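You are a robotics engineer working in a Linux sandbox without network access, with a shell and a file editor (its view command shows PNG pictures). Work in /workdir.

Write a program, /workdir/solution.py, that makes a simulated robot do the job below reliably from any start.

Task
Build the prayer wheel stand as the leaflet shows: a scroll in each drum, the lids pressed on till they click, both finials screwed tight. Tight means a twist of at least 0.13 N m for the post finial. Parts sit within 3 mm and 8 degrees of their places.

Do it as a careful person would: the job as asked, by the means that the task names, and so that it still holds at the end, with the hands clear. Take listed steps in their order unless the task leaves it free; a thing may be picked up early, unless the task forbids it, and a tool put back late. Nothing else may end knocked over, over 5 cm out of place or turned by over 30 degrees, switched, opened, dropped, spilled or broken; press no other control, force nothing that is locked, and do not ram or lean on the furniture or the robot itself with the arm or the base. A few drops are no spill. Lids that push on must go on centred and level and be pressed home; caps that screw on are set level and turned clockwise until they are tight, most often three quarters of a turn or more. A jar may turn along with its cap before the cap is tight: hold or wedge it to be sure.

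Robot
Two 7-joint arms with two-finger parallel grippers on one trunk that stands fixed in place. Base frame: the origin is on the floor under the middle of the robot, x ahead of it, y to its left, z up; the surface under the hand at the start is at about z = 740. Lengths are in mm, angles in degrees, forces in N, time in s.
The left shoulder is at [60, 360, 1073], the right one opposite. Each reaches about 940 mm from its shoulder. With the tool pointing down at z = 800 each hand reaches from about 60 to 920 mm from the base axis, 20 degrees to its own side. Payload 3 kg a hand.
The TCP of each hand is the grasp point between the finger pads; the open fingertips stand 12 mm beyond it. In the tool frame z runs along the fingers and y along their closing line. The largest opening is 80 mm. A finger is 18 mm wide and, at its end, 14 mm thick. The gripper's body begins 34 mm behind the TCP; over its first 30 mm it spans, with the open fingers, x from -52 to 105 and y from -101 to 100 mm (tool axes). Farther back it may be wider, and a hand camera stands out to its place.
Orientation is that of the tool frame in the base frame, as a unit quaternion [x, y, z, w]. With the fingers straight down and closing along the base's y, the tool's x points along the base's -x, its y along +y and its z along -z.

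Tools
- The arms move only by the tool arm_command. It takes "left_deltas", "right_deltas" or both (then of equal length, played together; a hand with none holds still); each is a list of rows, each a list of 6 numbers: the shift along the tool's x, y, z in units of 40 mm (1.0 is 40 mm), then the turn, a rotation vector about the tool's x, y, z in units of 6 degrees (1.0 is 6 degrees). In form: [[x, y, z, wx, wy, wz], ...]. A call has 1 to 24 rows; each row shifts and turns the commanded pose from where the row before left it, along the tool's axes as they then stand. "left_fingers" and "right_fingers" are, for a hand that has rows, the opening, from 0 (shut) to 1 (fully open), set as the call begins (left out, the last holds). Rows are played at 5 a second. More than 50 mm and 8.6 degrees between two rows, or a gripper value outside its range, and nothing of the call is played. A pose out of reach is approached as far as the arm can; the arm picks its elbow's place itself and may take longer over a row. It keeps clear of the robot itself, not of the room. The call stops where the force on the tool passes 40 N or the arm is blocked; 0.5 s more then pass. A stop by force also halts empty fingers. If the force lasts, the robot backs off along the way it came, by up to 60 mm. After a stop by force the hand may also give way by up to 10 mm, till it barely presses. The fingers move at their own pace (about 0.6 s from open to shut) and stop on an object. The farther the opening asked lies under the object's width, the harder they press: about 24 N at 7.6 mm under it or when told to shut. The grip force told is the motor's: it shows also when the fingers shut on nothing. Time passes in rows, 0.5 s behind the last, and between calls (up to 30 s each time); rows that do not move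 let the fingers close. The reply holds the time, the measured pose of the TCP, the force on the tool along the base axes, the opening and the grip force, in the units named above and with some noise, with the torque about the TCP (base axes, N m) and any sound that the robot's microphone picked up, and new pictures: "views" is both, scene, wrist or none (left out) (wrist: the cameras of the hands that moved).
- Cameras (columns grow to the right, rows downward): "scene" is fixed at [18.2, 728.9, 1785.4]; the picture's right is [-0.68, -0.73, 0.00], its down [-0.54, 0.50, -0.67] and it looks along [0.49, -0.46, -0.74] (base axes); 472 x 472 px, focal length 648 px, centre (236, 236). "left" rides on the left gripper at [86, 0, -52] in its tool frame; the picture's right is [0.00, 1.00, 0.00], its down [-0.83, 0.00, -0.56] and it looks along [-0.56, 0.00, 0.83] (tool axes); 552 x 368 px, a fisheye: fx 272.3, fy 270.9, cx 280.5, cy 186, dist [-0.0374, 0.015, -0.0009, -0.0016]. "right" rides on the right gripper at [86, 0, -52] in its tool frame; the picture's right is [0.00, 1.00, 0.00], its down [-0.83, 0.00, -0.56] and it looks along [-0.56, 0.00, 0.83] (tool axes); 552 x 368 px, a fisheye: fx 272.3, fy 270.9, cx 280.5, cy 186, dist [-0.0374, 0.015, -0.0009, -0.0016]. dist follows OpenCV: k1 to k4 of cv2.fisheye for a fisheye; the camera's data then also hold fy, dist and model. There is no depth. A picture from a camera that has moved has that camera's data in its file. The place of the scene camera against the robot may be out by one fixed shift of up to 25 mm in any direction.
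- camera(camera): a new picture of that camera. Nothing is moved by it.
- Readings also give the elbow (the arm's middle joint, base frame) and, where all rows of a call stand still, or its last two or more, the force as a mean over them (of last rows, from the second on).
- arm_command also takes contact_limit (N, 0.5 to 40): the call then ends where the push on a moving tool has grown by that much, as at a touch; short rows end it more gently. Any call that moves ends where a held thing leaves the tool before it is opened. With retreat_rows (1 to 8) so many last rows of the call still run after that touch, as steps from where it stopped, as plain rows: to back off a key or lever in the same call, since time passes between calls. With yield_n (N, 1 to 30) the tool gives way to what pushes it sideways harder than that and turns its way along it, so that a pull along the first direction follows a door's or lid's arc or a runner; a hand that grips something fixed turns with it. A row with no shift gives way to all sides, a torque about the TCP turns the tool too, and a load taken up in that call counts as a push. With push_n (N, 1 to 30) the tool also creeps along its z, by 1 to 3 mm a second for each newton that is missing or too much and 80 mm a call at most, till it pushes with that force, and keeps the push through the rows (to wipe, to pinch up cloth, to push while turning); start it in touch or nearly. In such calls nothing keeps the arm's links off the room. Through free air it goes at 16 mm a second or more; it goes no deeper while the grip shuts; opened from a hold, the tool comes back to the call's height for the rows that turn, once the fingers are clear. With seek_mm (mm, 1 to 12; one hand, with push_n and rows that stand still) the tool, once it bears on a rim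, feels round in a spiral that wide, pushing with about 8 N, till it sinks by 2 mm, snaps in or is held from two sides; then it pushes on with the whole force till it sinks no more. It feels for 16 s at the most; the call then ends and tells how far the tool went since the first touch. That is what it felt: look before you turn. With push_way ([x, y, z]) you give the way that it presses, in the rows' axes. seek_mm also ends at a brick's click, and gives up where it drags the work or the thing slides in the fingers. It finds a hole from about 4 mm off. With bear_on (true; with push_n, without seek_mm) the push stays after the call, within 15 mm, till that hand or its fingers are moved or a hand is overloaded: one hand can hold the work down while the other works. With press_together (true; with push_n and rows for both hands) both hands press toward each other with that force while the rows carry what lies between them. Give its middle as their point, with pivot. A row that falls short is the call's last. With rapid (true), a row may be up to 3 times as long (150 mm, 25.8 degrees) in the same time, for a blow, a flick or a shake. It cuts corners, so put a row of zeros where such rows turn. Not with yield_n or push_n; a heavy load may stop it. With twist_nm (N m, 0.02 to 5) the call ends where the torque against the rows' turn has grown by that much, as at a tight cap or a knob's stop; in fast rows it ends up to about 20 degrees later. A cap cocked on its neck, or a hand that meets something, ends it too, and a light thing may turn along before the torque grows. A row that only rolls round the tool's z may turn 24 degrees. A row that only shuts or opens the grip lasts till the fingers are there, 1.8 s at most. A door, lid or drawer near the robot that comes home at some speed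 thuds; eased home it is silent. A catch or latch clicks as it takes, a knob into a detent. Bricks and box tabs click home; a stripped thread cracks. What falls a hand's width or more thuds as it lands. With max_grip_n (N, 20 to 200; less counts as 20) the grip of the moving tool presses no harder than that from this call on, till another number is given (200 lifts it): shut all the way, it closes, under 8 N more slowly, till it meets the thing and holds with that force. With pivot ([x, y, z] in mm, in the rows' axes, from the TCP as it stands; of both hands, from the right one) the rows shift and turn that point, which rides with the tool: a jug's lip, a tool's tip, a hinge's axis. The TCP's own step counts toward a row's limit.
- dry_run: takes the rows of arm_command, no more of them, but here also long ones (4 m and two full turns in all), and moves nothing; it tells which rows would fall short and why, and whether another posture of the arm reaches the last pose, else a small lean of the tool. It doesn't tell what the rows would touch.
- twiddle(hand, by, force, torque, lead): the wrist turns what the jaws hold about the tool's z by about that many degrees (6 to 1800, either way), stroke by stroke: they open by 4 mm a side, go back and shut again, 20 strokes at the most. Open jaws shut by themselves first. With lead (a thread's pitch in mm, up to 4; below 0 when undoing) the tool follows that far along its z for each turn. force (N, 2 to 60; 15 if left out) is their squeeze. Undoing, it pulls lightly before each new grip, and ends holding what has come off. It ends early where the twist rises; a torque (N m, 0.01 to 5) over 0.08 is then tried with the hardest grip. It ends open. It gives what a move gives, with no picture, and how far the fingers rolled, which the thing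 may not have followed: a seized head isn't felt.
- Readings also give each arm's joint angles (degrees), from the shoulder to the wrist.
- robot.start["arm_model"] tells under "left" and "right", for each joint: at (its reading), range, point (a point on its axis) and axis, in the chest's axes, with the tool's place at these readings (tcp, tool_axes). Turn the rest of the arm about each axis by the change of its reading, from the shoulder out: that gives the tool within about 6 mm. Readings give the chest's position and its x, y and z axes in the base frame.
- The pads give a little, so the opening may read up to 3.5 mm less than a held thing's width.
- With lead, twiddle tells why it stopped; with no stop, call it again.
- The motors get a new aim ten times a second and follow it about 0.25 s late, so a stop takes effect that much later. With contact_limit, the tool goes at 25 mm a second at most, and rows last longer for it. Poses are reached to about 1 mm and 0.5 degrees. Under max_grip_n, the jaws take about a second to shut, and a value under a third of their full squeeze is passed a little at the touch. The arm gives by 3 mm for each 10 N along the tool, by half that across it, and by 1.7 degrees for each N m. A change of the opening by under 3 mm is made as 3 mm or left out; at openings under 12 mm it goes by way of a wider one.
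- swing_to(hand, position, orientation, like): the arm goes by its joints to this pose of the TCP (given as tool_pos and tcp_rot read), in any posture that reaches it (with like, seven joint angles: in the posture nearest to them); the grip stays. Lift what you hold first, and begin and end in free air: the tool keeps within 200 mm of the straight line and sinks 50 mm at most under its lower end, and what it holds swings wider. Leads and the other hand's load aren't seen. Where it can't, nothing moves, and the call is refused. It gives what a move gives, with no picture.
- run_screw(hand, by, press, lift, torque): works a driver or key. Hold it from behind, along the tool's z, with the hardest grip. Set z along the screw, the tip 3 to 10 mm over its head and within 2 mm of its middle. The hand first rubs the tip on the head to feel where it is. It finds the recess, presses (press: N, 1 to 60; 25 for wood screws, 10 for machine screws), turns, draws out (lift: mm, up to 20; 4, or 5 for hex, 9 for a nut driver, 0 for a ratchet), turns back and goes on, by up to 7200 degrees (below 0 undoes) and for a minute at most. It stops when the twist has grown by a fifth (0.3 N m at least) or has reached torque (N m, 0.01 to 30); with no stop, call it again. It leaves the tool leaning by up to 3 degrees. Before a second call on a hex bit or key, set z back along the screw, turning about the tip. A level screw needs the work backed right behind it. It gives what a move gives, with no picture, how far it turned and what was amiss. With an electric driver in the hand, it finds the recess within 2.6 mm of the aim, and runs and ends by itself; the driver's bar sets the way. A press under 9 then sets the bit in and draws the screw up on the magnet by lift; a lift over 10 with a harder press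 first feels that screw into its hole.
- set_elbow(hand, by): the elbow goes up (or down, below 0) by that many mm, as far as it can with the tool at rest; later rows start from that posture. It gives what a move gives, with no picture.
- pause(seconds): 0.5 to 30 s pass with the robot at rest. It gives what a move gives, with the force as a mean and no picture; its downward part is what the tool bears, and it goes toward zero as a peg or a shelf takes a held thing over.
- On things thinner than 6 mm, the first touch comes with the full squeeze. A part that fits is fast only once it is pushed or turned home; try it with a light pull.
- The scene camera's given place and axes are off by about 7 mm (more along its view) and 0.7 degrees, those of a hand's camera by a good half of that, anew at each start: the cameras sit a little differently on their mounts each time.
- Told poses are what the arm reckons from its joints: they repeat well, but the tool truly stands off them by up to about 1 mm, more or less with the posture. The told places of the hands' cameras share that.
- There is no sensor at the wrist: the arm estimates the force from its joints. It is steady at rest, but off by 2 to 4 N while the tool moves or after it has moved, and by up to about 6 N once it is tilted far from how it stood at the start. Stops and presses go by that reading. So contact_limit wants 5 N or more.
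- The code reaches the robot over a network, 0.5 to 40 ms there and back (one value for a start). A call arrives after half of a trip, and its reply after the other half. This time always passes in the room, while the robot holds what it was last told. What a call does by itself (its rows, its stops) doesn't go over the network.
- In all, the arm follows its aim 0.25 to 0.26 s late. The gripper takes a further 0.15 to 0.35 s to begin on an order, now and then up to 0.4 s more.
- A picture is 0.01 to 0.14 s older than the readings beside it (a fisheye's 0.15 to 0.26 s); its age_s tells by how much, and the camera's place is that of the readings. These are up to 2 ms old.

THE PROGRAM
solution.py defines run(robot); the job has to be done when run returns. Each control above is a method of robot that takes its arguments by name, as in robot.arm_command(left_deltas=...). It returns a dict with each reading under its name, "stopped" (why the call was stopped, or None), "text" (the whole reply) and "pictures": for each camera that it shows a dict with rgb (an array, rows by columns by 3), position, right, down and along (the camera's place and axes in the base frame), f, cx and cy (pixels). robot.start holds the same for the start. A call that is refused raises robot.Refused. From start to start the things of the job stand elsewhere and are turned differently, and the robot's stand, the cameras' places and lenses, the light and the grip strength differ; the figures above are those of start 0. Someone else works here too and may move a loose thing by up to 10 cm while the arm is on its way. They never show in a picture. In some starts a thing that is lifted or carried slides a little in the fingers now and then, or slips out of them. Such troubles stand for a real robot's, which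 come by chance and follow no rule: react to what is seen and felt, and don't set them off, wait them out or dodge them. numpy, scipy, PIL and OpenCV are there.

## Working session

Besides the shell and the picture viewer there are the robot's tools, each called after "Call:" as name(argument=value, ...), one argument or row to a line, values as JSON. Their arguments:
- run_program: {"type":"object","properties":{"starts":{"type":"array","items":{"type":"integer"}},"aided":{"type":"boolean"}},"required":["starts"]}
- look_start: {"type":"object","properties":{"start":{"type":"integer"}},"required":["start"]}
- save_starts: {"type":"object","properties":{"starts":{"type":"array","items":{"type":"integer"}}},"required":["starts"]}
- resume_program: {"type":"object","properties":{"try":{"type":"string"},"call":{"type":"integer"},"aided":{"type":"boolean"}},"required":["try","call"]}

Start 0 reads:
time: 0.0
left_tool_pos: [513.7, 208.1, 1068.2]
left_tcp_rot: [0.001, 1.0, 0.0, -0.001]
left_force: [0.0, 0.0, 0.0]
left_ft_torque: [0.0, 0.0, 0.0]
left_opening: 80.0
left_grip_force: 0.0
left_joint angles: [13.1, -11.5, 5.2, 132.0, 1.2, 59.5, 17.5]
left_elbow: [74.9, 348.9, 1398.9]
right_tool_pos: [608.3, -285.0, 1072.9]
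right_tcp_rot: [0.0, 1.0, 0.0, 0.0]
right_force: [0.0, 0.0, 0.0]
right_ft_torque: [0.0, 0.0, 0.0]
right_opening: 80.0
right_grip_force: 0.1
right_joint angles: [5.2, 1.0, 2.6, 117.1, -0.1, 62.0, 7.8]
right_elbow: [146.9, -348.0, 1388.0]
chest position: [-0.1, 0.0, 1073.0]
chest axes: [[1.0, 0.0, 0.0], [0.0, 1.0, 0.0], [0.0, 0.0, 1.0]]
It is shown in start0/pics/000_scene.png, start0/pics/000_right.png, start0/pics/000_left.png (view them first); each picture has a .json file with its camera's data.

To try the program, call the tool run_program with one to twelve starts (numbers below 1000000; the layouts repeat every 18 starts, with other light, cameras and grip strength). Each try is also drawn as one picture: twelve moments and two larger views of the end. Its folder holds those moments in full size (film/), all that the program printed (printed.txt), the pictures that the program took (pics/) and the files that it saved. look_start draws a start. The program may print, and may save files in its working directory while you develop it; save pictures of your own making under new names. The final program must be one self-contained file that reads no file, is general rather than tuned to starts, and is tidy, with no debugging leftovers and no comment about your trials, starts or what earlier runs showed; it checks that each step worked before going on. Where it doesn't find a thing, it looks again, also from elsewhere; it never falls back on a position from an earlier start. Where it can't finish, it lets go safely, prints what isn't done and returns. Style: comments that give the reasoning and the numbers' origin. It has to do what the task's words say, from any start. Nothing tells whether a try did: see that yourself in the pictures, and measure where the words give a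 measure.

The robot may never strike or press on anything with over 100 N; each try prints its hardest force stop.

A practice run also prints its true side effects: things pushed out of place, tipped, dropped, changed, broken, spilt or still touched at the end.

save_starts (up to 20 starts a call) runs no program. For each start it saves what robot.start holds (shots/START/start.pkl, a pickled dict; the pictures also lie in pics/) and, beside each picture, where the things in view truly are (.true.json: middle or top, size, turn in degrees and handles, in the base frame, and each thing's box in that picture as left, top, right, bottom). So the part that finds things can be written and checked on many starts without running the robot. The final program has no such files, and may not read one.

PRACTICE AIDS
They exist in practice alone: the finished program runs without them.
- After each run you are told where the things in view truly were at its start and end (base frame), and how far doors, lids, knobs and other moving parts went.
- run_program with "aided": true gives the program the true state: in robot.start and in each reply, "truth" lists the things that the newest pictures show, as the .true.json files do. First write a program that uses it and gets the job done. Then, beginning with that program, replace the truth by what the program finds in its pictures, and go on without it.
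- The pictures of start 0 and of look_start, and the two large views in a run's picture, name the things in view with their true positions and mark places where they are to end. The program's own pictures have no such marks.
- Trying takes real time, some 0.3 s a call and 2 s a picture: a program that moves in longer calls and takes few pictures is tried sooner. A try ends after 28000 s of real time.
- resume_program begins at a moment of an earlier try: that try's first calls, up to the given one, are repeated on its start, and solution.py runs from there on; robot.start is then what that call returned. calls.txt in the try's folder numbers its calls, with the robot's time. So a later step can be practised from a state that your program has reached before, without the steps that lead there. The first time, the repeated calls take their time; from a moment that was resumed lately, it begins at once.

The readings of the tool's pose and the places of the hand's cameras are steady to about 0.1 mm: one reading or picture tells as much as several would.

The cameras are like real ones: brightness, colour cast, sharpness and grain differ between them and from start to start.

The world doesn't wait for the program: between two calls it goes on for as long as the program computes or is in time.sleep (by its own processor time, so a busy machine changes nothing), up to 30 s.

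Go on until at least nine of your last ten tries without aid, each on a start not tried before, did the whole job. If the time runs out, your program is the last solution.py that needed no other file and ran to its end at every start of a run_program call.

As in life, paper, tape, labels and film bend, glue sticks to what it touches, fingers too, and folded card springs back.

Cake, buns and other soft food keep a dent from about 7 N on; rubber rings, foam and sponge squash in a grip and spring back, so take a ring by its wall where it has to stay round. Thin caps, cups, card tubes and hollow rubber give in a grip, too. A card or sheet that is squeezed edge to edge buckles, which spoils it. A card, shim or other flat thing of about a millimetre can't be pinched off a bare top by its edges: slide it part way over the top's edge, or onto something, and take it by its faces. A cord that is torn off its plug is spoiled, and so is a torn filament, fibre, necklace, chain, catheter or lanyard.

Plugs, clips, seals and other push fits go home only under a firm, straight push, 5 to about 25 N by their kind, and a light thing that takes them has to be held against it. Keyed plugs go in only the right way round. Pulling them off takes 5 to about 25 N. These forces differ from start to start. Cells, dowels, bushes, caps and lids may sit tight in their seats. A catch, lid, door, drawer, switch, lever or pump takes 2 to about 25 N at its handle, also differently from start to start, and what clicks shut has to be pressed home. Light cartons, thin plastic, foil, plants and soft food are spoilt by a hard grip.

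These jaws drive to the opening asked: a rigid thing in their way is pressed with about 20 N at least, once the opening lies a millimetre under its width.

```bash
cd /workdir; ls -laR . | head -50; cat start0/pics/*.json; nproc; free -g; python3 -c "import cv2,scipy,numpy;print(cv2.__version__,scipy.__version__,numpy.__version__)"
```

```text
.:
total 16
drwxr-xr-x  4 agent agent 4096 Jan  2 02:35 .
drwxr-xr-x 22 root  root  4096 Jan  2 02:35 ..
drwxr-xr-x  2 agent agent 4096 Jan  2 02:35 pics
drwxr-xr-x  3 agent agent 4096 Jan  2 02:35 start0

./pics:
total 8
drwxr-xr-x 2 agent agent 4096 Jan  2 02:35 .
drwxr-xr-x 4 agent agent 4096 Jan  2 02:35 ..

./start0:
total 12
drwxr-xr-x 3 agent agent 4096 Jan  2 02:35 .
drwxr-xr-x 4 agent agent 4096 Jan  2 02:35 ..
drwxr-xr-x 2 agent agent 4096 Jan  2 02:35 pics

./start0/pics:
total 972
drwxr-xr-x 2 agent agent   4096 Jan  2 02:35 .
drwxr-xr-x 3 agent agent   4096 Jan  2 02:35 ..
-rw-r--r-- 1 agent agent    270 Jan  1  1970 000_left.json
-rw-r--r-- 1 agent agent 307597 Jan  1  1970 000_left.png
-rw-r--r-- 1 agent agent    271 Jan  1  1970 000_right.json
-rw-r--r-- 1 agent agent 266362 Jan  1  1970 000_right.png
-rw-r--r-- 1 agent agent    196 Jan  1  1970 000_scene.json
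-rw-r--r-- 1 agent agent 392047 Jan  1  1970 000_scene.png
{"position": [427.1, 207.4, 1121.0], "right": [0.0011, 1.0, 0.0011], "down": [0.8283, -0.0016, 0.5603], "along": [0.5603, 0.0003, -0.8283], "f": 272.3, "cx": 280.5, "cy": 186.0, "fy": 270.9, "dist": [-0.0374, 0.015, -0.0009, -0.0016], "model": "fisheye", "age_s": 0.185}{"position": [522.6, -285.3, 1125.6], "right": [-0.0006, 1.0, 0.0003], "down": [0.8277, 0.0004, 0.5612], "along": [0.5612, 0.0005, -0.8277], "f": 272.3, "cx": 280.5, "cy": 186.0, "fy": 270.9, "dist": [-0.0374, 0.015, -0.0009, -0.0016], "model": "fisheye", "age_s": 0.227}{"position": [18.2, 728.9, 1785.4], "right": [-0.6805, -0.7327, 0.0], "down": [-0.5436, 0.5049, -0.6705], "along": [0.4913, -0.4563, -0.7419], "f": 648.4, "cx": 236.0, "cy": 236.0, "age_s": 0.099}2
               total        used        free      shared  buff/cache   available
Mem:               3           0           3           0           0           3
Swap:              0           0           0
4.12.0 1.16.1 2.3.5
```

View /workdir/start0/pics/000_scene.png

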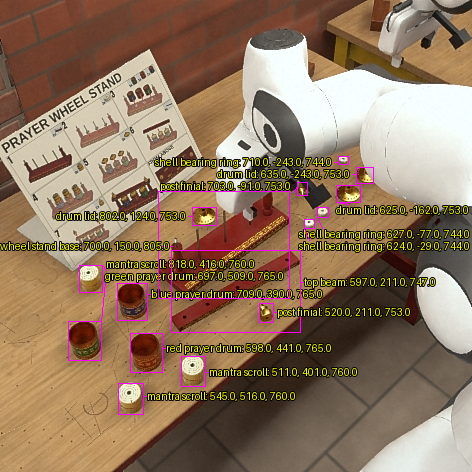

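View /workdir/start0/pics/000_right.png

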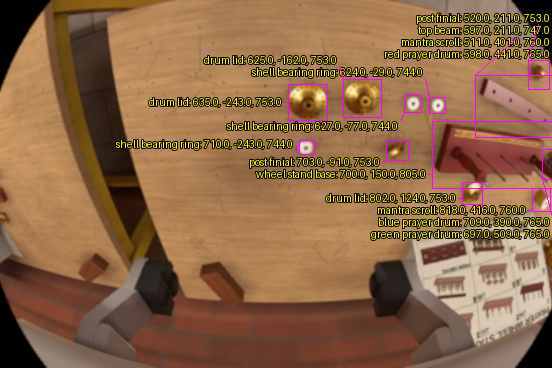

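View /workdir/start0/pics/000_left.png

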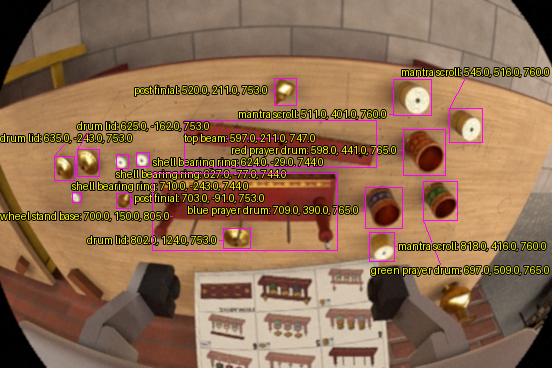

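Call:
save_starts(
  starts=[0,1,2,3,4,5,6,7,8,9,10,11,12,13,14,15,16,17],
)

```text
shots/0: start.pkl, pics/000_scene.true.json, pics/000_right.true.json, pics/000_left.true.json
shots/1: start.pkl, pics/000_scene.true.json, pics/000_right.true.json, pics/000_left.true.json
shots/2: start.pkl, pics/000_scene.true.json, pics/000_right.true.json, pics/000_left.true.json
shots/3: start.pkl, pics/000_scene.true.json, pics/000_right.true.json, pics/000_left.true.json
shots/4: start.pkl, pics/000_scene.true.json, pics/000_right.true.json, pics/000_left.true.json
shots/5: start.pkl, pics/000_scene.true.json, pics/000_right.true.json, pics/000_left.true.json
shots/6: start.pkl, pics/000_scene.true.json, pics/000_right.true.json, pics/000_left.true.json
shots/7: start.pkl, pics/000_scene.true.json, pics/000_right.true.json, pics/000_left.true.json
shots/8: start.pkl, pics/000_scene.true.json, pics/000_right.true.json, pics/000_left.true.json
shots/9: start.pkl, pics/000_scene.true.json, pics/000_right.true.json, pics/000_left.true.json
shots/10: start.pkl, pics/000_scene.true.json, pics/000_right.true.json, pics/000_left.true.json
shots/11: start.pkl, pics/000_scene.true.json, pics/000_right.true.json, pics/000_left.true.json
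shots/12: start.pkl, pics/000_scene.true.json, pics/000_right.true.json, pics/000_left.true.json
shots/13: start.pkl, pics/000_scene.true.json, pics/000_right.true.json, pics/000_left.true.json
shots/14: start.pkl, pics/000_scene.true.json, pics/000_right.true.json, pics/000_left.true.json
shots/15: start.pkl, pics/000_scene.true.json, pics/000_right.true.json, pics/000_left.true.json
shots/16: start.pkl, pics/000_scene.true.json, pics/000_right.true.json, pics/000_left.true.json
shots/17: start.pkl, pics/000_scene.true.json, pics/000_right.true.json, pics/000_left.true.json
```

Call:
look_start(
  start=1,
)

```text
time: 0.0
left_tool_pos: [515.5, 294.6, 1036.8]
left_tcp_rot: [0.001, 1.0, 0.0, 0.0]
left_force: [0.0, 0.0, 0.0]
left_ft_torque: [0.0, 0.0, 0.0]
left_opening: 79.9
left_grip_force: 0.1
left_joint angles: [3.6, -12.7, 4.4, 138.1, 1.2, 54.5, 7.2]
left_elbow: [70.0, 353.0, 1399.0]
right_tool_pos: [478.8, -77.0, 1008.8]
right_tcp_rot: [-0.001, 1.0, 0.0, -0.001]
right_force: [0.0, 0.0, 0.0]
right_ft_torque: [0.0, 0.0, 0.0]
right_opening: 79.9
right_grip_force: 0.0
right_joint angles: [29.5, -2.8, 4.5, 131.7, 0.3, 51.2, 33.8]
right_elbow: [115.0, -321.9, 1393.1]
chest position: [-0.0, 0.1, 1073.1]
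chest axes: [[1.0, -0.0002, 0.0], [0.0002, 1.0, 0.0], [0.0, 0.0, 1.0]]
pictures: runs/002_start1/pics/000_scene.png, runs/002_start1/pics/000_right.png, runs/002_start1/pics/000_left.png
```

```bash
cd /workdir; ls shots/0 shots/0/pics; cat shots/0/pics/000_left.true.json; echo; python3 -c "
import pickle
s=pickle.load(open('shots/0/start.pkl','rb'))
for k,v in s.items():
    if k=='pictures':
        for c,p in v.items(): print(c,{a:(b if a!='rgb' else b.shape) for a,b in p.items()})
    else: print(k,v)
"
```

```text
shots/0:
pics
start.pkl

shots/0/pics:
000_left.json
000_left.png
000_left.true.json
000_right.json
000_right.png
000_right.true.json
000_scene.json
000_scene.png
000_scene.true.json
{"time_s": 0.0, "things": [{"name": "shell bearing ring", "centre": [627.0, -77.0, 744.0], "size": [22.0, 21.0, 9.0], "yaw": 99.0, "tilt": 0, "foot_top_z": [740.0, 749.0], "box": [116, 154, 128, 168]}, {"name": "blue prayer drum", "centre": [709.0, 390.0, 765.0], "size": [53.0, 53.0, 50.0], "yaw": 55.0, "tilt": 0, "foot_top_z": [740.0, 790.0], "box": [365, 187, 402, 228]}, {"name": "mantra scroll", "centre": [545.0, 516.0, 760.0], "size": [40.0, 38.0, 40.0], "yaw": 3.0, "tilt": 0, "foot_top_z": [740.0, 780.0], "box": [449, 108, 482, 142]}, {"name": "shell bearing ring", "centre": [710.0, -243.0, 744.0], "size": [22.0, 21.0, 9.0], "yaw": 15.0, "tilt": 0, "foot_top_z": [740.0, 749.0], "box": [72, 192, 81, 202]}, {"name": "red prayer drum", "centre": [598.0, 441.0, 765.0], "size": [53.0, 53.0, 50.0], "yaw": 6.0, "tilt": 0, "foot_top_z": [740.0, 790.0], "box": [403, 129, 445, 175]}, {"name": "mantra scroll", "centre": [511.0, 401.0, 760.0], "size": [40.0, 38.0, 40.0], "yaw": -148.0, "tilt": 0, "foot_top_z": [740.0, 780.0], "box": [393, 79, 431, 115]}, {"name": "shell bearing ring",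 "centre": [624.0, -29.0, 744.0], "size": [22.0, 21.0, 9.0], "yaw": -44.0, "tilt": 0, "foot_top_z": [740.0, 749.0], "box": [136, 152, 149, 166]}, {"name": "green prayer drum", "centre": [697.0, 509.0, 765.0], "size": [53.0, 53.0, 50.0], "yaw": 130.0, "tilt": 0, "foot_top_z": [740.0, 790.0], "box": [423, 181, 457, 220]}, {"name": "mantra scroll", "centre": [818.0, 416.0, 760.0], "size": [40.0, 38.0, 40.0], "yaw": 158.0, "tilt": 0, "foot_top_z": [740.0, 780.0], "box": [369, 232, 394, 261]}, {"name": "top beam", "centre": [597.0, 211.0, 747.0], "size": [294.0, 32.0, 14.0], "yaw": -98.0, "tilt": 0, "foot_top_z": [740.0, 754.0], "box": [184, 120, 376, 167]}, {"name": "drum lid", "centre": [802.0, 124.0, 753.0], "size": [54.0, 54.0, 25.0], "yaw": 165.0, "tilt": 0, "foot_top_z": [740.0, 765.0], "box": [223, 228, 250, 248]}, {"name": "drum lid", "centre": [635.0, -243.0, 753.0], "size": [54.0, 54.0, 25.0], "yaw": 95.0, "tilt": 0, "foot_top_z": [740.0, 765.0], "box": [54, 156, 74, 180]}, {"name": "drum lid", "centre": [625.0, -162.0, 753.0], "size": [54.0, 54.0, 25.0], "yaw": 113.0, "tilt": 0, "foot_top_z": [740.0, 765.0], "box": [77, 149, 99, 176]}, {"name": "post finial", "centre": [520.0, 211.0, 753.0], "size": [26.0, 26.0, 36.0], "yaw": -18.0, "tilt": 90, "foot_top_z": [740.0, 766.0], "box": [274, 78, 296, 105]}, {"name": "post finial", "centre": [703.0, -91.0, 753.0], "size": [26.0, 26.0, 36.0], "yaw": 137.0, "tilt": 90, "foot_top_z": [740.0, 766.0], "box": [116, 193, 130, 208]}, {"name": "wheel stand base", "centre": [700.0, 150.0, 805.0], "size": [300.0, 90.0, 130.0], "yaw": -90.0, "tilt": 0, "foot_top_z": [740.0, 870.0], "box": [152, 173, 337, 250]}]}
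stopped None
text time: 0.0
left_tool_pos: [513.7, 208.1, 1068.2]
left_tcp_rot: [0.001, 1.0, 0.0, -0.001]
left_force: [0.0, 0.0, 0.0]
left_ft_torque: [0.0, 0.0, 0.0]
left_opening: 80.0
left_grip_force: 0.0
left_joint angles: [13.1, -11.5, 5.2, 132.0, 1.2, 59.5, 17.5]
left_elbow: [74.9, 348.9, 1398.9]
right_tool_pos: [608.3, -285.0, 1072.9]
right_tcp_rot: [0.0, 1.0, 0.0, 0.0]
right_force: [0.0, 0.0, 0.0]
right_ft_torque: [0.0, 0.0, 0.0]
right_opening: 80.0
right_grip_force: 0.1
right_joint angles: [5.2, 1.0, 2.6, 117.1, -0.1, 62.0, 7.8]
right_elbow: [146.9, -348.0, 1388.0]
chest position: [-0.1, 0.0, 1073.0]
chest axes: [[1.0, 0.0, 0.0], [0.0, 1.0, 0.0], [0.0, 0.0, 1.0]]
time 0.0
left_tool_pos [513.7, 208.1, 1068.2]
left_tcp_rot [0.001, 1.0, 0.0, -0.001]
left_force [0.0, 0.0, 0.0]
left_ft_torque [0.0, 0.0, 0.0]
left_opening 80.0
left_grip_force 0.0
left_joint angles [13.1, -11.5, 5.2, 132.0, 1.2, 59.5, 17.5]
left_elbow [74.9, 348.9, 1398.9]
right_tool_pos [608.3, -285.0, 1072.9]
right_tcp_rot [0.0, 1.0, 0.0, 0.0]
right_force [0.0, 0.0, 0.0]
right_ft_torque [0.0, 0.0, 0.0]
right_opening 80.0
right_grip_force 0.1
right_joint angles [5.2, 1.0, 2.6, 117.1, -0.1, 62.0, 7.8]
right_elbow [146.9, -348.0, 1388.0]
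chest position [-0.1, 0.0, 1073.0]
chest axes [[1.0, 0.0, 0.0], [0.0, 1.0, 0.0], [0.0, 0.0, 1.0]]
scene {'position': array([  18.2,  728.9, 1785.4]), 'right': array([-0.6805, -0.7327,  0.    ]), 'down': array([-0.5436,  0.5049, -0.6705]), 'along': array([ 0.4913, -0.4563, -0.7419]), 'f': 648.4, 'cx': 236.0, 'cy': 236.0, 'age_s': 0.099, 'rgb': (472, 472, 3)}
right {'position': array([ 522.6, -285.3, 1125.6]), 'right': array([-6.e-04,  1.e+00,  3.e-04]), 'down': array([8.277e-01, 4.000e-04, 5.612e-01]), 'along': array([ 5.612e-01,  5.000e-04, -8.277e-01]), 'f': 272.3, 'cx': 280.5, 'cy': 186.0, 'fy': 270.9, 'dist': array([-0.0374,  0.015 , -0.0009, -0.0016]), 'model': 'fisheye', 'age_s': 0.227, 'rgb': (368, 552, 3)}
left {'position': array([ 427.1,  207.4, 1121. ]), 'right': array([0.0011, 1.    , 0.0011]), 'down': array([ 0.8283, -0.0016,  0.5603]), 'along': array([ 5.603e-01,  3.000e-04, -8.283e-01]), 'f': 272.3, 'cx': 280.5, 'cy': 186.0, 'fy': 270.9, 'dist': array([-0.0374,  0.015 , -0.0009, -0.0016]), 'model': 'fisheye', 'age_s': 0.185, 'rgb': (368, 552, 3)}
arm_model {'left': {'at': [13.12, -11.52, 5.18, 132.0, 1.19, 59.54, 17.52], 'range': [[-164.0, 164.0], [-99.0, 99.0], [-164.0, 164.0], [6.0, 174.0], [-164.0, 164.0], [-33.0, 179.0], [-209.0, 119.0]], 'point': [[60.0, 360.0, 0.0], [60.0, 360.0, 0.0], [-1.5, 374.3, 309.6], [75.3, 348.8, 326.0], [430.0, 234.6, 202.1], [430.0, 234.6, 202.1], [513.8, 208.0, 95.0]], 'axis': [[0.0, 0.0, -1.0], [0.227, 0.9739, 0.0], [0.1945, -0.0453, -0.9799], [0.3122, 0.9498, 0.018], [-0.8212, 0.2603, 0.5079], [0.3022, 0.9532, 0.0002], [0.001, -0.0005, 1.0]], 'slides': [False, False, False, False, False, False, False], 'tcp': [513.7, 208.1, -5.0], 'tool_axes': [[-1.0, 0.0012, 0.001], [0.0012, 1.0, 0.0005], [-0.001, 0.0005, -1.0]]}, 'right':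 {'at': [5.23, 0.98, 2.6, 117.06, -0.07, 61.97, 7.85], 'range': [[-164.0, 164.0], [-99.0, 99.0], [-164.0, 164.0], [6.0, 174.0], [-164.0, 164.0], [-33.0, 179.0], [-209.0, 119.0]], 'point': [[60.0, -360.0, 0.0], [60.0, -360.0, 0.0], [65.4, -359.5, 316.0], [147.1, -348.3, 314.6], [521.3, -296.8, 206.9], [521.3, -296.8, 206.9], [608.4, -284.8, 99.9]], 'axis': [[0.0, 0.0, 1.0], [-0.0912, 0.9958, 0.0], [0.0169, 0.0016, 0.9999], [-0.1362, 0.9907, 0.0008], [0.8744, 0.1206, -0.4701], [-0.1368, 0.9906, -0.0003], [-0.0001, -0.0003, -1.0]], 'slides': [False, False, False, False, False, False, False], 'tcp': [608.4, -284.8, -0.1], 'tool_axes': [[-1.0, -0.0002, 0.0001], [-0.0002, 1.0, -0.0003], [-0.0001, -0.0003, -1.0]]}}
```

View /workdir/runs/002_start1/pics/000_scene.png

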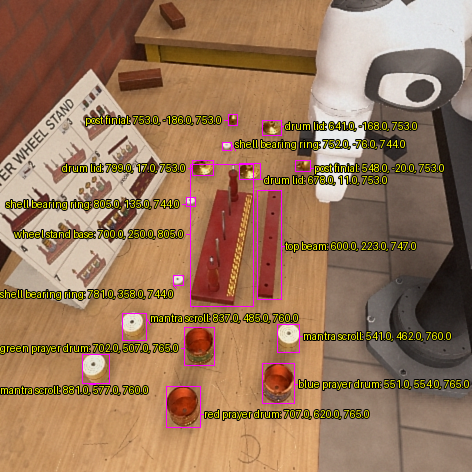

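```bash
cd /workdir; mkdir -p dev; cat > dev/layouts.py <<'E'
import json,pickle,glob,numpy as np,cv2
for s in range(18):
    st=pickle.load(open(f'shots/{s}/start.pkl','rb'))
    T={}
    for c in ['scene','left','right']:
        for t in json.load(open(f'shots/{s}/pics/000_{c}.true.json'))['things']:
            T[(t['name'],tuple(t['centre']))]=t
    print('==',s,len(T),st['left_tool_pos'],st['right_tool_pos'],st['scene']['position'],st['scene']['f'],st['left']['f'])
    by={}
    for k,t in sorted(T.items()):
        by.setdefault(k[0],[]).append(t)
    for n,ts in by.items():
        print('   ',n,ts[0]['size'],[(tuple(int(x) for x in t['centre']),int(t['yaw']),t['tilt']) for t in ts])
ims=[pickle.load(open(f'shots/{s}/start.pkl','rb'))['scene']['rgb'] for s in range(18)]
for k in range(2):
    M=np.vstack([np.hstack(ims[k*9+r*3:k*9+r*3+3]) for r in range(3)])
    cv2.imwrite(f'dev/scenes{k}.png',M[...,::-1])
E
python3 dev/layouts.py
```

```text
Traceback (most recent call last):
  File "/workdir/dev/layouts.py", line 8, in <module>
    print('==',s,len(T),st['left_tool_pos'],st['right_tool_pos'],st['scene']['position'],st['scene']['f'],st['left']['f'])
                                                                 ~~^^^^^^^^^
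KeyError: 'scene'
```

View /workdir/dev/scenes0.png

```text
The path /workdir/dev/scenes0.png does not exist. Please provide a valid path.
```

```bash
cd /workdir; sed -i "s/st\['scene'\]/st['pictures']['scene']/g; s/st\['left'\]/st['pictures']['left']/g; s/'rb'))\['scene'\]/'rb'))['pictures']['scene']/" dev/layouts.py; python3 dev/layouts.py
```

```text
== 0 16 [513.7, 208.1, 1068.2] [608.3, -285.0, 1072.9] [  18.2  728.9 1785.4] 648.4 272.3
    blue prayer drum [53.0, 53.0, 50.0] [((709, 390, 765), 55, 0)]
    drum lid [54.0, 54.0, 25.0] [((625, -162, 753), 113, 0), ((635, -243, 753), 95, 0), ((802, 124, 753), 165, 0)]
    green prayer drum [53.0, 53.0, 50.0] [((697, 509, 765), 130, 0)]
    mantra scroll [40.0, 38.0, 40.0] [((511, 401, 760), -148, 0), ((545, 516, 760), 3, 0), ((818, 416, 760), 158, 0)]
    post finial [26.0, 26.0, 36.0] [((520, 211, 753), -18, 90), ((703, -91, 753), 137, 90)]
    red prayer drum [53.0, 53.0, 50.0] [((598, 441, 765), 6, 0)]
    shell bearing ring [22.0, 21.0, 9.0] [((624, -29, 744), -44, 0), ((627, -77, 744), 99, 0), ((710, -243, 744), 15, 0)]
    top beam [294.0, 32.0, 14.0] [((597, 211, 747), -98, 0)]
    wheel stand base [300.0, 90.0, 130.0] [((700, 150, 805), -90, 0)]
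== 1 16 [515.5, 294.6, 1036.8] [478.8, -77.0, 1008.8] [ 563.6  841.7 1565.7] 457.0 272.3
    blue prayer drum [53.0, 53.0, 50.0] [((551, 554, 765), 93, 0)]
    drum lid [54.0, 54.0, 25.0] [((641, -168, 753), 64, 0), ((678, 11, 753), 10, 0), ((799, 17, 753), 171, 0)]
    green prayer drum [53.0, 53.0, 50.0] [((702, 507, 765), 49, 0)]
    mantra scroll [40.0, 38.0, 40.0] [((541, 462, 760), 25, 0), ((837, 485, 760), 58, 0), ((881, 577, 760), 56, 0)]
    post finial [26.0, 26.0, 36.0] [((548, -20, 753), 25, 90), ((753, -186, 753), -80, 90)]
    red prayer drum [53.0, 53.0, 50.0] [((707, 620, 765), 154, 0)]
    shell bearing ring [22.0, 21.0, 9.0] [((752, -76, 744), -15, 0), ((781, 358, 744), -9, 0), ((805, 135, 744), 143, 0)]
    top beam [294.0, 32.0, 14.0] [((600, 223, 747), -88, 0)]
    wheel stand base [300.0, 90.0, 130.0] [((700, 250, 805), -90, 0)]
== 2 16 [562.2, 264.5, 1021.7] [573.7, -196.0, 1071.9] [  91.5  760.7 1405.7] 501.7 272.3
    blue prayer drum [53.0, 53.0, 50.0] [((753, 536, 765), -167, 0)]
    drum lid [54.0, 54.0, 25.0] [((489, 32, 753), -70, 0), ((599, 39, 753), -73, 0), ((797, -89, 753), 66, 0)]
    green prayer drum [53.0, 53.0, 50.0] [((477, 493, 765), -57, 0)]
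    mantra scroll [40.0, 38.0, 40.0] [((455, 311, 760), -34, 0), ((585, 440, 760), -85, 0), ((764, 334, 760), -162, 0)]
    post finial [26.0, 26.0, 36.0] [((566, -57, 753), 33, 90), ((715, 6, 753), 77, 90)]
    red prayer drum [53.0, 53.0, 50.0] [((641, 566, 765), 91, 0)]
    shell bearing ring [22.0, 21.0, 9.0] [((574, 143, 744), -73, 0), ((666, 16, 744), 159, 0), ((686, -129, 744), 96, 0)]
    top beam [294.0, 32.0, 14.0] [((520, 250, 747), -90, 0)]
    wheel stand base [300.0, 90.0, 130.0] [((650, 250, 805), -90, 0)]
== 3 16 [535.5, 36.8, 1073.8] [444.2, -381.4, 1011.8] [ 149.7  791.1 1890.7] 648.4 272.3
    blue prayer drum [53.0, 53.0, 50.0] [((632, 384, 765), -177, 0)]
    drum lid [54.0, 54.0, 25.0] [((473, -250, 753), 173, 0), ((538, -350, 753), -137, 0), ((686, -377, 753), 154, 0)]
    green prayer drum [53.0, 53.0, 50.0] [((527, 304, 765), 45, 0)]
    mantra scroll [40.0, 38.0, 40.0] [((446, 275, 760), -7, 0), ((722, 277, 760), -83, 0), ((822, 448, 760), -137, 0)]
    post finial [26.0, 26.0, 36.0] [((623, -178, 753), -17, 90), ((753, 3, 753), 126, 90)]
    red prayer drum [53.0, 53.0, 50.0] [((594, 492, 765), -180, 0)]
    shell bearing ring [22.0, 21.0, 9.0] [((571, -227, 744), 42, 0), ((639, -231, 744), -177, 0), ((837, -196, 744), 124, 0)]
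    top beam [294.0, 32.0, 14.0] [((528, 29, 747), -104, 0)]
    wheel stand base [300.0, 90.0, 130.0] [((650, 50, 805), -90, 0)]
== 4 16 [519.9, 274.0, 1008.8] [530.2, -122.4, 1053.6] [ 608.4 -448.1 1518.7] 562.8 272.3
    blue prayer drum [53.0, 53.0, 50.0] [((676, 499, 765), -171, 0)]
    drum lid [54.0, 54.0, 25.0] [((550, 204, 753), -175, 0), ((652, -151, 753), 124, 0), ((699, -39, 753), -73, 0)]
    green prayer drum [53.0, 53.0, 50.0] [((559, 373, 765), 96, 0)]
    mantra scroll [40.0, 38.0, 40.0] [((604, 605, 760), -132, 0), ((761, 635, 760), 56, 0), ((826, 434, 760), -177, 0)]
    post finial [26.0, 26.0, 36.0] [((557, 62, 753), -70, 90), ((790, -187, 753), -33, 90)]
    red prayer drum [53.0, 53.0, 50.0] [((799, 532, 765), -129, 0)]
    shell bearing ring [22.0, 21.0, 9.0] [((828, -126, 744), -93, 0), ((831, 225, 744), 177, 0), ((840, -25, 744), 112, 0)]
    top beam [294.0, 32.0, 14.0] [((634, 218, 747), -92, 0)]
    wheel stand base [300.0, 90.0, 130.0] [((750, 200, 805), -90, 0)]
== 5 16 [568.1, 211.4, 1094.5] [531.7, -216.4, 1021.7] [ 118.7  900.  1497.7] 544.1 272.3
    blue prayer drum [53.0, 53.0, 50.0] [((560, 537, 765), 78, 0)]
    drum lid [54.0, 54.0, 25.0] [((498, 54, 753), 140, 0), ((667, -76, 753), 165, 0), ((709, -182, 753), 119, 0)]
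    green prayer drum [53.0, 53.0, 50.0] [((759, 215, 765), -107, 0)]
    mantra scroll [40.0, 38.0, 40.0] [((577, 705, 760), -88, 0), ((694, 503, 760), -33, 0), ((780, 496, 760), 33, 0)]
    post finial [26.0, 26.0, 36.0] [((604, -160, 753), 91, 90), ((677, 50, 753), -142, 90)]
    red prayer drum [53.0, 53.0, 50.0] [((646, 610, 765), 131, 0)]
    shell bearing ring [22.0, 21.0, 9.0] [((574, -89, 744), 9, 0), ((599, 47, 744), -139, 0), ((818, -80, 744), -172, 0)]
    top beam [294.0, 32.0, 14.0] [((482, 263, 747), -79, 0)]
    wheel stand base [300.0, 90.0, 130.0] [((650, 250, 805), -90, 0)]
== 6 16 [588.5, 218.6, 1014.1] [507.5, -184.9, 1032.0] [-141.5 1414.5 1821.3] 648.4 272.3
    blue prayer drum [53.0, 53.0, 50.0] [((686, 534, 765), 80, 0)]
    drum lid [54.0, 54.0, 25.0] [((732, -55, 753), 137, 0), ((760, 45, 753), -145, 0), ((854, -228, 753), -148, 0)]
    green prayer drum [53.0, 53.0, 50.0] [((756, 270, 765), -87, 0)]
    mantra scroll [40.0, 38.0, 40.0] [((447, 322, 760), 140, 0), ((541, 454, 760), 179, 0), ((726, 374, 760), 137, 0)]
    post finial [26.0, 26.0, 36.0] [((526, -39, 753), -112, 90), ((598, -265, 753), 65, 90)]
    red prayer drum [53.0, 53.0, 50.0] [((619, 373, 765), -165, 0)]
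    shell bearing ring [22.0, 21.0, 9.0] [((487, -214, 744), 57, 0), ((514, -128, 744), -84, 0), ((572, 144, 744), -119, 0)]
    top beam [294.0, 32.0, 14.0] [((513, 180, 747), -92, 0)]
    wheel stand base [300.0, 90.0, 130.0] [((650, 150, 805), -90, 0)]
== 7 16 [511.4, 129.5, 1075.8] [499.1, -194.6, 1035.9] [ 324.4  716.5 1478. ] 491.6 272.3
    blue prayer drum [53.0, 53.0, 50.0] [((852, 343, 765), 128, 0)]
    drum lid [54.0, 54.0, 25.0] [((569, -121, 753), 130, 0), ((580, -217, 753), -155, 0), ((744, -183, 753), -16, 0)]
    green prayer drum [53.0, 53.0, 50.0] [((583, 324, 765), 46, 0)]
    mantra scroll [40.0, 38.0, 40.0] [((706, 441, 760), 19, 0), ((793, 485, 760), -125, 0), ((839, 255, 760), 85, 0)]
    post finial [26.0, 26.0, 36.0] [((607, -328, 753), -149, 90), ((851, 3, 753), -73, 90)]
    red prayer drum [53.0, 53.0, 50.0] [((703, 309, 765), -92, 0)]
    shell bearing ring [22.0, 21.0, 9.0] [((568, 145, 744), 24, 0), ((811, -200, 744), 91, 0), ((863, -208, 744), 47, 0)]
    top beam [294.0, 32.0, 14.0] [((643, 97, 747), 97, 0)]
    wheel stand base [300.0, 90.0, 130.0] [((750, 100, 805), -90, 0)]
== 8 16 [467.2, 220.2, 1089.1] [596.5, -289.2, 1075.5] [  97.6  789.3 1451.2] 450.6 272.3
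    blue prayer drum [53.0, 53.0, 50.0] [((603, 316, 765), -93, 0)]
    drum lid [54.0, 54.0, 25.0] [((558, -80, 753), 94, 0), ((600, 178, 753), -174, 0), ((720, -195, 753), -145, 0)]
    green prayer drum [53.0, 53.0, 50.0] [((585, 520, 765), -18, 0)]
    mantra scroll [40.0, 38.0, 40.0] [((738, 517, 760), 150, 0), ((825, 224, 760), 48, 0), ((906, 594, 760), 9, 0)]
    post finial [26.0, 26.0, 36.0] [((687, -101, 753), -63, 90), ((788, -23, 753), -83, 90)]
    red prayer drum [53.0, 53.0, 50.0] [((591, 673, 765), 91, 0)]
    shell bearing ring [22.0, 21.0, 9.0] [((668, 0, 744), 129, 0), ((720, -13, 744), -43, 0), ((738, -61, 744), -19, 0)]
    top beam [294.0, 32.0, 14.0] [((510, 262, 747), -87, 0)]
    wheel stand base [300.0, 90.0, 130.0] [((700, 200, 805), -90, 0)]
== 9 16 [567.9, 271.1, 1053.1] [676.3, -158.3, 1070.1] [ 480.1 1365.5 1619.3] 648.4 272.3
    blue prayer drum [53.0, 53.0, 50.0] [((477, 572, 765), 12, 0)]
    drum lid [54.0, 54.0, 25.0] [((450, -11, 753), -85, 0), ((534, 12, 753), 116, 0), ((729, 20, 753), 103, 0)]
    green prayer drum [53.0, 53.0, 50.0] [((740, 200, 765), 94, 0)]
    mantra scroll [40.0, 38.0, 40.0] [((641, 474, 760), 34, 0), ((665, 718, 760), 27, 0), ((679, 553, 760), -49, 0)]
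    post finial [26.0, 26.0, 36.0] [((502, -160, 753), -148, 90), ((634, 17, 753), 180, 90)]
    red prayer drum [53.0, 53.0, 50.0] [((785, 636, 765), -89, 0)]
    shell bearing ring [22.0, 21.0, 9.0] [((747, 86, 744), -97, 0), ((780, -146, 744), 98, 0), ((835, -86, 744), -27, 0)]
    top beam [294.0, 32.0, 14.0] [((512, 234, 747), -71, 0)]
    wheel stand base [300.0, 90.0, 130.0] [((650, 250, 805), -90, 0)]
== 10 16 [581.8, 165.8, 998.5] [483.0, -281.7, 989.3] [ 312.3  131.1 1867.3] 421.4 272.3
    blue prayer drum [53.0, 53.0, 50.0] [((794, 472, 765), 48, 0)]
    drum lid [54.0, 54.0, 25.0] [((557, -243, 753), -37, 0), ((580, -155, 753), 10, 0), ((665, -452, 753), -88, 0)]
    green prayer drum [53.0, 53.0, 50.0] [((492, 19, 765), -163, 0)]
    mantra scroll [40.0, 38.0, 40.0] [((528, 482, 760), 151, 0), ((698, 482, 760), 85, 0), ((757, 139, 760), -107, 0)]
    post finial [26.0, 26.0, 36.0] [((459, -315, 753), -109, 90), ((523, -330, 753), -173, 90)]
    red prayer drum [53.0, 53.0, 50.0] [((634, 564, 765), -78, 0)]
    shell bearing ring [22.0, 21.0, 9.0] [((564, 14, 744), 178, 0), ((683, -342, 744), -88, 0), ((790, -283, 744), -12, 0)]
    top beam [294.0, 32.0, 14.0] [((550, 223, 747), -93, 0)]
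    wheel stand base [300.0, 90.0, 130.0] [((650, 50, 805), -90, 0)]
== 11 16 [456.6, 319.1, 1004.7] [526.3, -143.3, 1013.9] [  46.6  967.  1725.7] 648.4 272.3
    blue prayer drum [53.0, 53.0, 50.0] [((533, 413, 765), -75, 0)]
    drum lid [54.0, 54.0, 25.0] [((479, -49, 753), -118, 0), ((580, -127, 753), 119, 0), ((754, -104, 753), -141, 0)]
    green prayer drum [53.0, 53.0, 50.0] [((619, 581, 765), -160, 0)]
    mantra scroll [40.0, 38.0, 40.0] [((544, 546, 760), 96, 0), ((676, 465, 760), -115, 0), ((780, 495, 760), 53, 0)]
    post finial [26.0, 26.0, 36.0] [((560, -212, 753), 168, 90), ((573, 185, 753), -105, 90)]
    red prayer drum [53.0, 53.0, 50.0] [((467, 318, 765), -47, 0)]
    shell bearing ring [22.0, 21.0, 9.0] [((485, 97, 744), 108, 0), ((500, 160, 744), -29, 0), ((562, 102, 744), -10, 0)]
    top beam [294.0, 32.0, 14.0] [((785, 301, 747), 105, 0)]
    wheel stand base [300.0, 90.0, 130.0] [((650, 200, 805), -90, 0)]
== 12 16 [567.4, 300.0, 1092.2] [488.8, -238.8, 1022.4] [ 482.2  930.8 1382.2] 503.9 272.3
    blue prayer drum [53.0, 53.0, 50.0] [((722, 564, 765), -155, 0)]
    drum lid [54.0, 54.0, 25.0] [((460, 110, 753), 16, 0), ((481, -165, 753), 50, 0), ((742, 21, 753), 92, 0)]
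    green prayer drum [53.0, 53.0, 50.0] [((457, 222, 765), 140, 0)]
    mantra scroll [40.0, 38.0, 40.0] [((744, 269, 760), -97, 0), ((808, 535, 760), 64, 0), ((825, 444, 760), 114, 0)]
    post finial [26.0, 26.0, 36.0] [((579, -119, 753), -110, 90), ((642, -64, 753), 156, 90)]
    red prayer drum [53.0, 53.0, 50.0] [((518, 480, 765), 95, 0)]
    shell bearing ring [22.0, 21.0, 9.0] [((557, 30, 744), 114, 0), ((578, -58, 744), 16, 0), ((744, -190, 744), -44, 0)]
    top beam [294.0, 32.0, 14.0] [((534, 214, 747), -88, 0)]
    wheel stand base [300.0, 90.0, 130.0] [((650, 250, 805), -90, 0)]
== 13 16 [525.0, 248.6, 1021.8] [596.1, -165.3, 1083.0] [ 195.8  891.2 1469.4] 504.8 272.3
    blue prayer drum [53.0, 53.0, 50.0] [((814, 640, 765), -30, 0)]
    drum lid [54.0, 54.0, 25.0] [((570, -216, 753), -108, 0), ((582, -73, 753), 95, 0), ((868, -52, 753), -77, 0)]
    green prayer drum [53.0, 53.0, 50.0] [((586, 515, 765), -179, 0)]
    mantra scroll [40.0, 38.0, 40.0] [((578, 702, 760), 165, 0), ((792, 535, 760), 42, 0), ((866, 418, 760), 112, 0)]
    post finial [26.0, 26.0, 36.0] [((706, 11, 753), 38, 90), ((837, 322, 753), 128, 90)]
    red prayer drum [53.0, 53.0, 50.0] [((713, 630, 765), 6, 0)]
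    shell bearing ring [22.0, 21.0, 9.0] [((565, 295, 744), -66, 0), ((802, -201, 744), -125, 0), ((846, -211, 744), 70, 0)]
    top beam [294.0, 32.0, 14.0] [((635, 124, 747), 91, 0)]
    wheel stand base [300.0, 90.0, 130.0] [((750, 250, 805), -90, 0)]
== 14 16 [570.5, 97.3, 1000.5] [420.5, -301.5, 992.5] [ 237.   275.7 2190.5] 619.4 272.3
    blue prayer drum [53.0, 53.0, 50.0] [((513, 596, 765), 35, 0)]
    drum lid [54.0, 54.0, 25.0] [((484, -102, 753), 154, 0), ((560, -385, 753), -156, 0), ((609, -166, 753), 67, 0)]
    green prayer drum [53.0, 53.0, 50.0] [((766, 106, 765), 169, 0)]
    mantra scroll [40.0, 38.0, 40.0] [((478, 270, 760), 175, 0), ((642, 341, 760), 126, 0), ((788, 501, 760), -136, 0)]
    post finial [26.0, 26.0, 36.0] [((490, -251, 753), 173, 90), ((648, -242, 753), -93, 90)]
    red prayer drum [53.0, 53.0, 50.0] [((639, 526, 765), -27, 0)]
    shell bearing ring [22.0, 21.0, 9.0] [((698, -228, 744), 111, 0), ((715, -162, 744), -12, 0), ((740, -112, 744), 78, 0)]
    top beam [294.0, 32.0, 14.0] [((564, 57, 747), 92, 0)]
    wheel stand base [300.0, 90.0, 130.0] [((650, 100, 805), -90, 0)]
== 15 16 [595.7, 258.8, 989.4] [602.3, -141.4, 1008.4] [-105.8 -280.5 1406.8] 476.0 272.3
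    blue prayer drum [53.0, 53.0, 50.0] [((629, 608, 765), 71, 0)]
    drum lid [54.0, 54.0, 25.0] [((580, -111, 753), 167, 0), ((677, -50, 753), -112, 0), ((743, -196, 753), -178, 0)]
    green prayer drum [53.0, 53.0, 50.0] [((759, 669, 765), 75, 0)]
    mantra scroll [40.0, 38.0, 40.0] [((516, 579, 760), -10, 0), ((521, 481, 760), -178, 0), ((742, 213, 760), -150, 0)]
    post finial [26.0, 26.0, 36.0] [((596, -26, 753), 163, 90), ((815, -86, 753), -106, 90)]
    red prayer drum [53.0, 53.0, 50.0] [((659, 455, 765), -179, 0)]
    shell bearing ring [22.0, 21.0, 9.0] [((442, 104, 744), -17, 0), ((541, -44, 744), 74, 0), ((757, -58, 744), 82, 0)]
    top beam [294.0, 32.0, 14.0] [((514, 260, 747), 80, 0)]
    wheel stand base [300.0, 90.0, 130.0] [((650, 250, 805), -90, 0)]
== 16 16 [650.8, 192.8, 1007.8] [492.6, -226.7, 1031.5] [ 181.9 -992.2 1299.7] 648.4 272.3
    blue prayer drum [53.0, 53.0, 50.0] [((778, 524, 765), 135, 0)]
    drum lid [54.0, 54.0, 25.0] [((425, -3, 753), -162, 0), ((570, -110, 753), -6, 0), ((650, -225, 753), 154, 0)]
    green prayer drum [53.0, 53.0, 50.0] [((577, 475, 765), -113, 0)]
    mantra scroll [40.0, 38.0, 40.0] [((478, 340, 760), -92, 0), ((715, 324, 760), 8, 0), ((817, 307, 760), 95, 0)]
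    post finial [26.0, 26.0, 36.0] [((746, -93, 753), 89, 90), ((781, 167, 753), -87, 90)]
    red prayer drum [53.0, 53.0, 50.0] [((699, 432, 765), 158, 0)]
    shell bearing ring [22.0, 21.0, 9.0] [((463, -221, 744), 131, 0), ((557, -44, 744), 36, 0), ((577, -181, 744), -135, 0)]
    top beam [294.0, 32.0, 14.0] [((524, 134, 747), -94, 0)]
    wheel stand base [300.0, 90.0, 130.0] [((650, 100, 805), -90, 0)]
== 17 16 [639.5, 130.5, 1040.5] [520.5, -370.3, 1039.9] [ 219.4  686.2 1523.3] 534.4 272.3
    blue prayer drum [53.0, 53.0, 50.0] [((730, 352, 765), 16, 0)]
    drum lid [54.0, 54.0, 25.0] [((512, -124, 753), 178, 0), ((712, -113, 753), 31, 0), ((827, -142, 753), 115, 0)]
    green prayer drum [53.0, 53.0, 50.0] [((540, 364, 765), 77, 0)]
    mantra scroll [40.0, 38.0, 40.0] [((657, 429, 760), 172, 0), ((759, 516, 760), 43, 0), ((815, 142, 760), -13, 0)]
    post finial [26.0, 26.0, 36.0] [((619, -315, 753), 114, 90), ((667, -183, 753), 176, 90)]
    red prayer drum [53.0, 53.0, 50.0] [((532, 466, 765), 62, 0)]
    shell bearing ring [22.0, 21.0, 9.0] [((507, -313, 744), 34, 0), ((685, -282, 744), -97, 0), ((760, -286, 744), -160, 0)]
    top beam [294.0, 32.0, 14.0] [((593, -78, 747), 83, 0)]
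    wheel stand base [300.0, 90.0, 130.0] [((700, 100, 805), -90, 0)]
```

View /workdir/dev/scenes0.png

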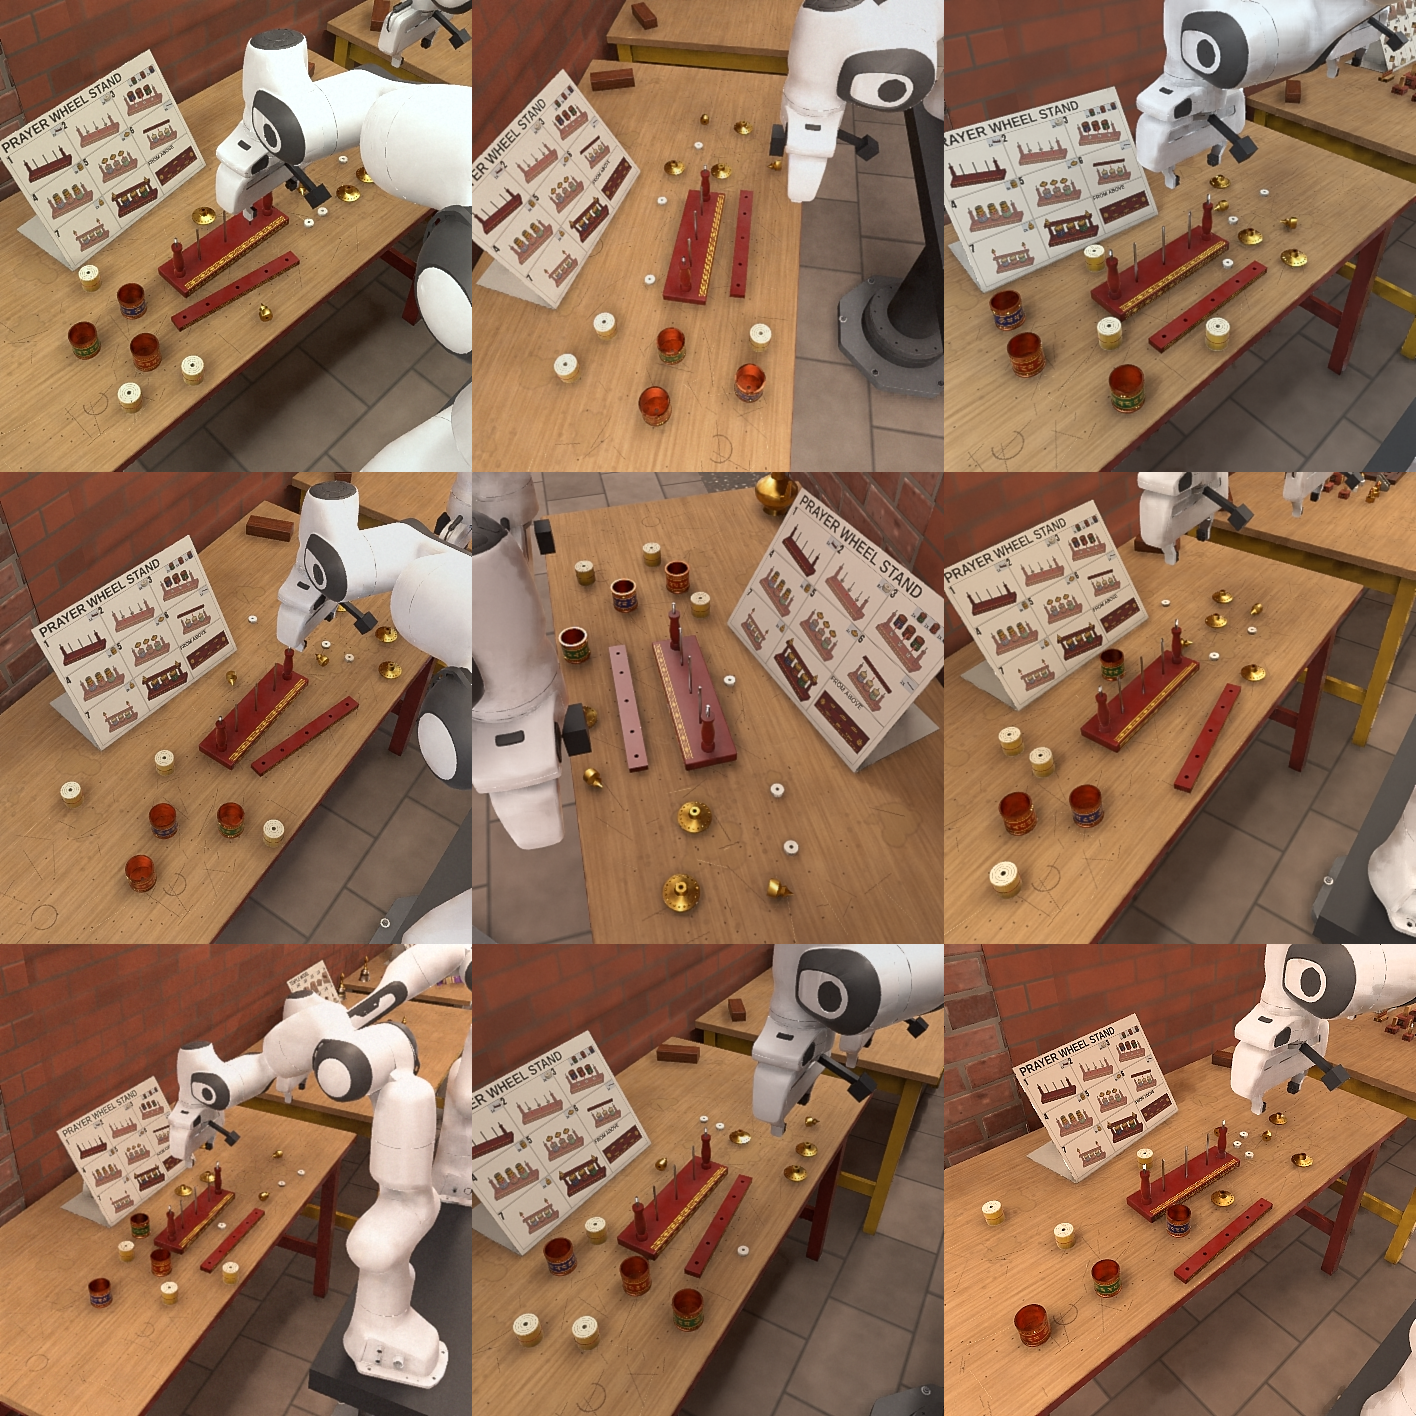

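```bash
cd /workdir; cat > dev/base.py <<'E'
import numpy as np, cv2, pickle
from scipy.spatial.transform import Rotation as Rot
DOWN=np.diag([-1.,1.,-1.])
def rz(a): return Rot.from_euler('z',a,degrees=True).as_matrix()
def ry(a): return Rot.from_euler('y',a,degrees=True).as_matrix()
def rx(a): return Rot.from_euler('x',a,degrees=True).as_matrix()
class R:
    def __init__(s,robot):
        s.r=robot; s.last=robot.start; s.log=[]
    def pose(s,h):
        return np.array(s.last[h+'_tool_pos']),Rot.from_quat(s.last[h+'_tcp_rot']).as_matrix()
    def rows(s,h,p,M,step=45,ang=8):
        p0,M0=s.pose(h)
        rv=Rot.from_matrix(M0.T@M).as_rotvec()
        n=int(max(1,np.ceil(np.linalg.norm(p-p0)/step),np.ceil(np.degrees(np.linalg.norm(rv))/ang)))
        out=[];Mi=M0
        for i in range(n):
            out.append(list(Mi.T@(p-p0)/n/40)+list(np.degrees(rv)/n/6))
            Mi=Mi@Rot.from_rotvec(rv/n).as_matrix()
        return [[float(x) for x in r] for r in out]
    def go(s,h,p,M,step=45,fingers=None,**kw):
        p=np.array(p,float)
        rows=s.rows(h,p,M,step)
        while rows:
            a={h+'_deltas':rows[:24]}
            if fingers is not None: a[h+'_fingers']=fingers/80
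            s.last=s.r.arm_command(**a,**kw); rows=rows[24:]
        q,N=s.pose(h)
        print(h,'go',p.round(1),'err',(q-p).round(1),'ang',np.degrees(Rot.from_matrix(N@M.T).as_rotvec()).round(2),'F',s.last[h+'_force'],'op',s.last[h+'_opening'],s.last['stopped'],'t',s.last['time'])
        return s.last
    def shot(s,h,tag=''):
        r=s.r.camera(camera=h)
        s.log.append((tag,h,r['pictures'][h],{k:v for k,v in s.last.items() if k not in('pictures',)}))
        return r
    def save(s):
        pickle.dump(s.log,open('log.pkl','wb'))
E
cat dev/base.py > solution.py; cat >> solution.py <<'E'
def run(robot):
    r=R(robot)
    T={}
    print(robot.start.keys())
    print(type(robot.start['truth']), str(robot.start['truth'])[:1500])
    tr=robot.start['truth']
    b=[t for t in tr if t['name']=='wheel stand base'][0]
    bx,by=b['centre'][:2]
    for dy in (-100,0,100):
        for x,z in ((800,960),(830,880)):
            r.go('left',[x+bx-700,by+dy,z+20],ry(-25)@DOWN)
            a=r.shot('left','leaflet')
    print(a['text']); print(a.keys())
    print(r.last['text'])
    r.go('left',[bx,by,1000],DOWN)
    r.save()
E
```

```text
(no output)
```

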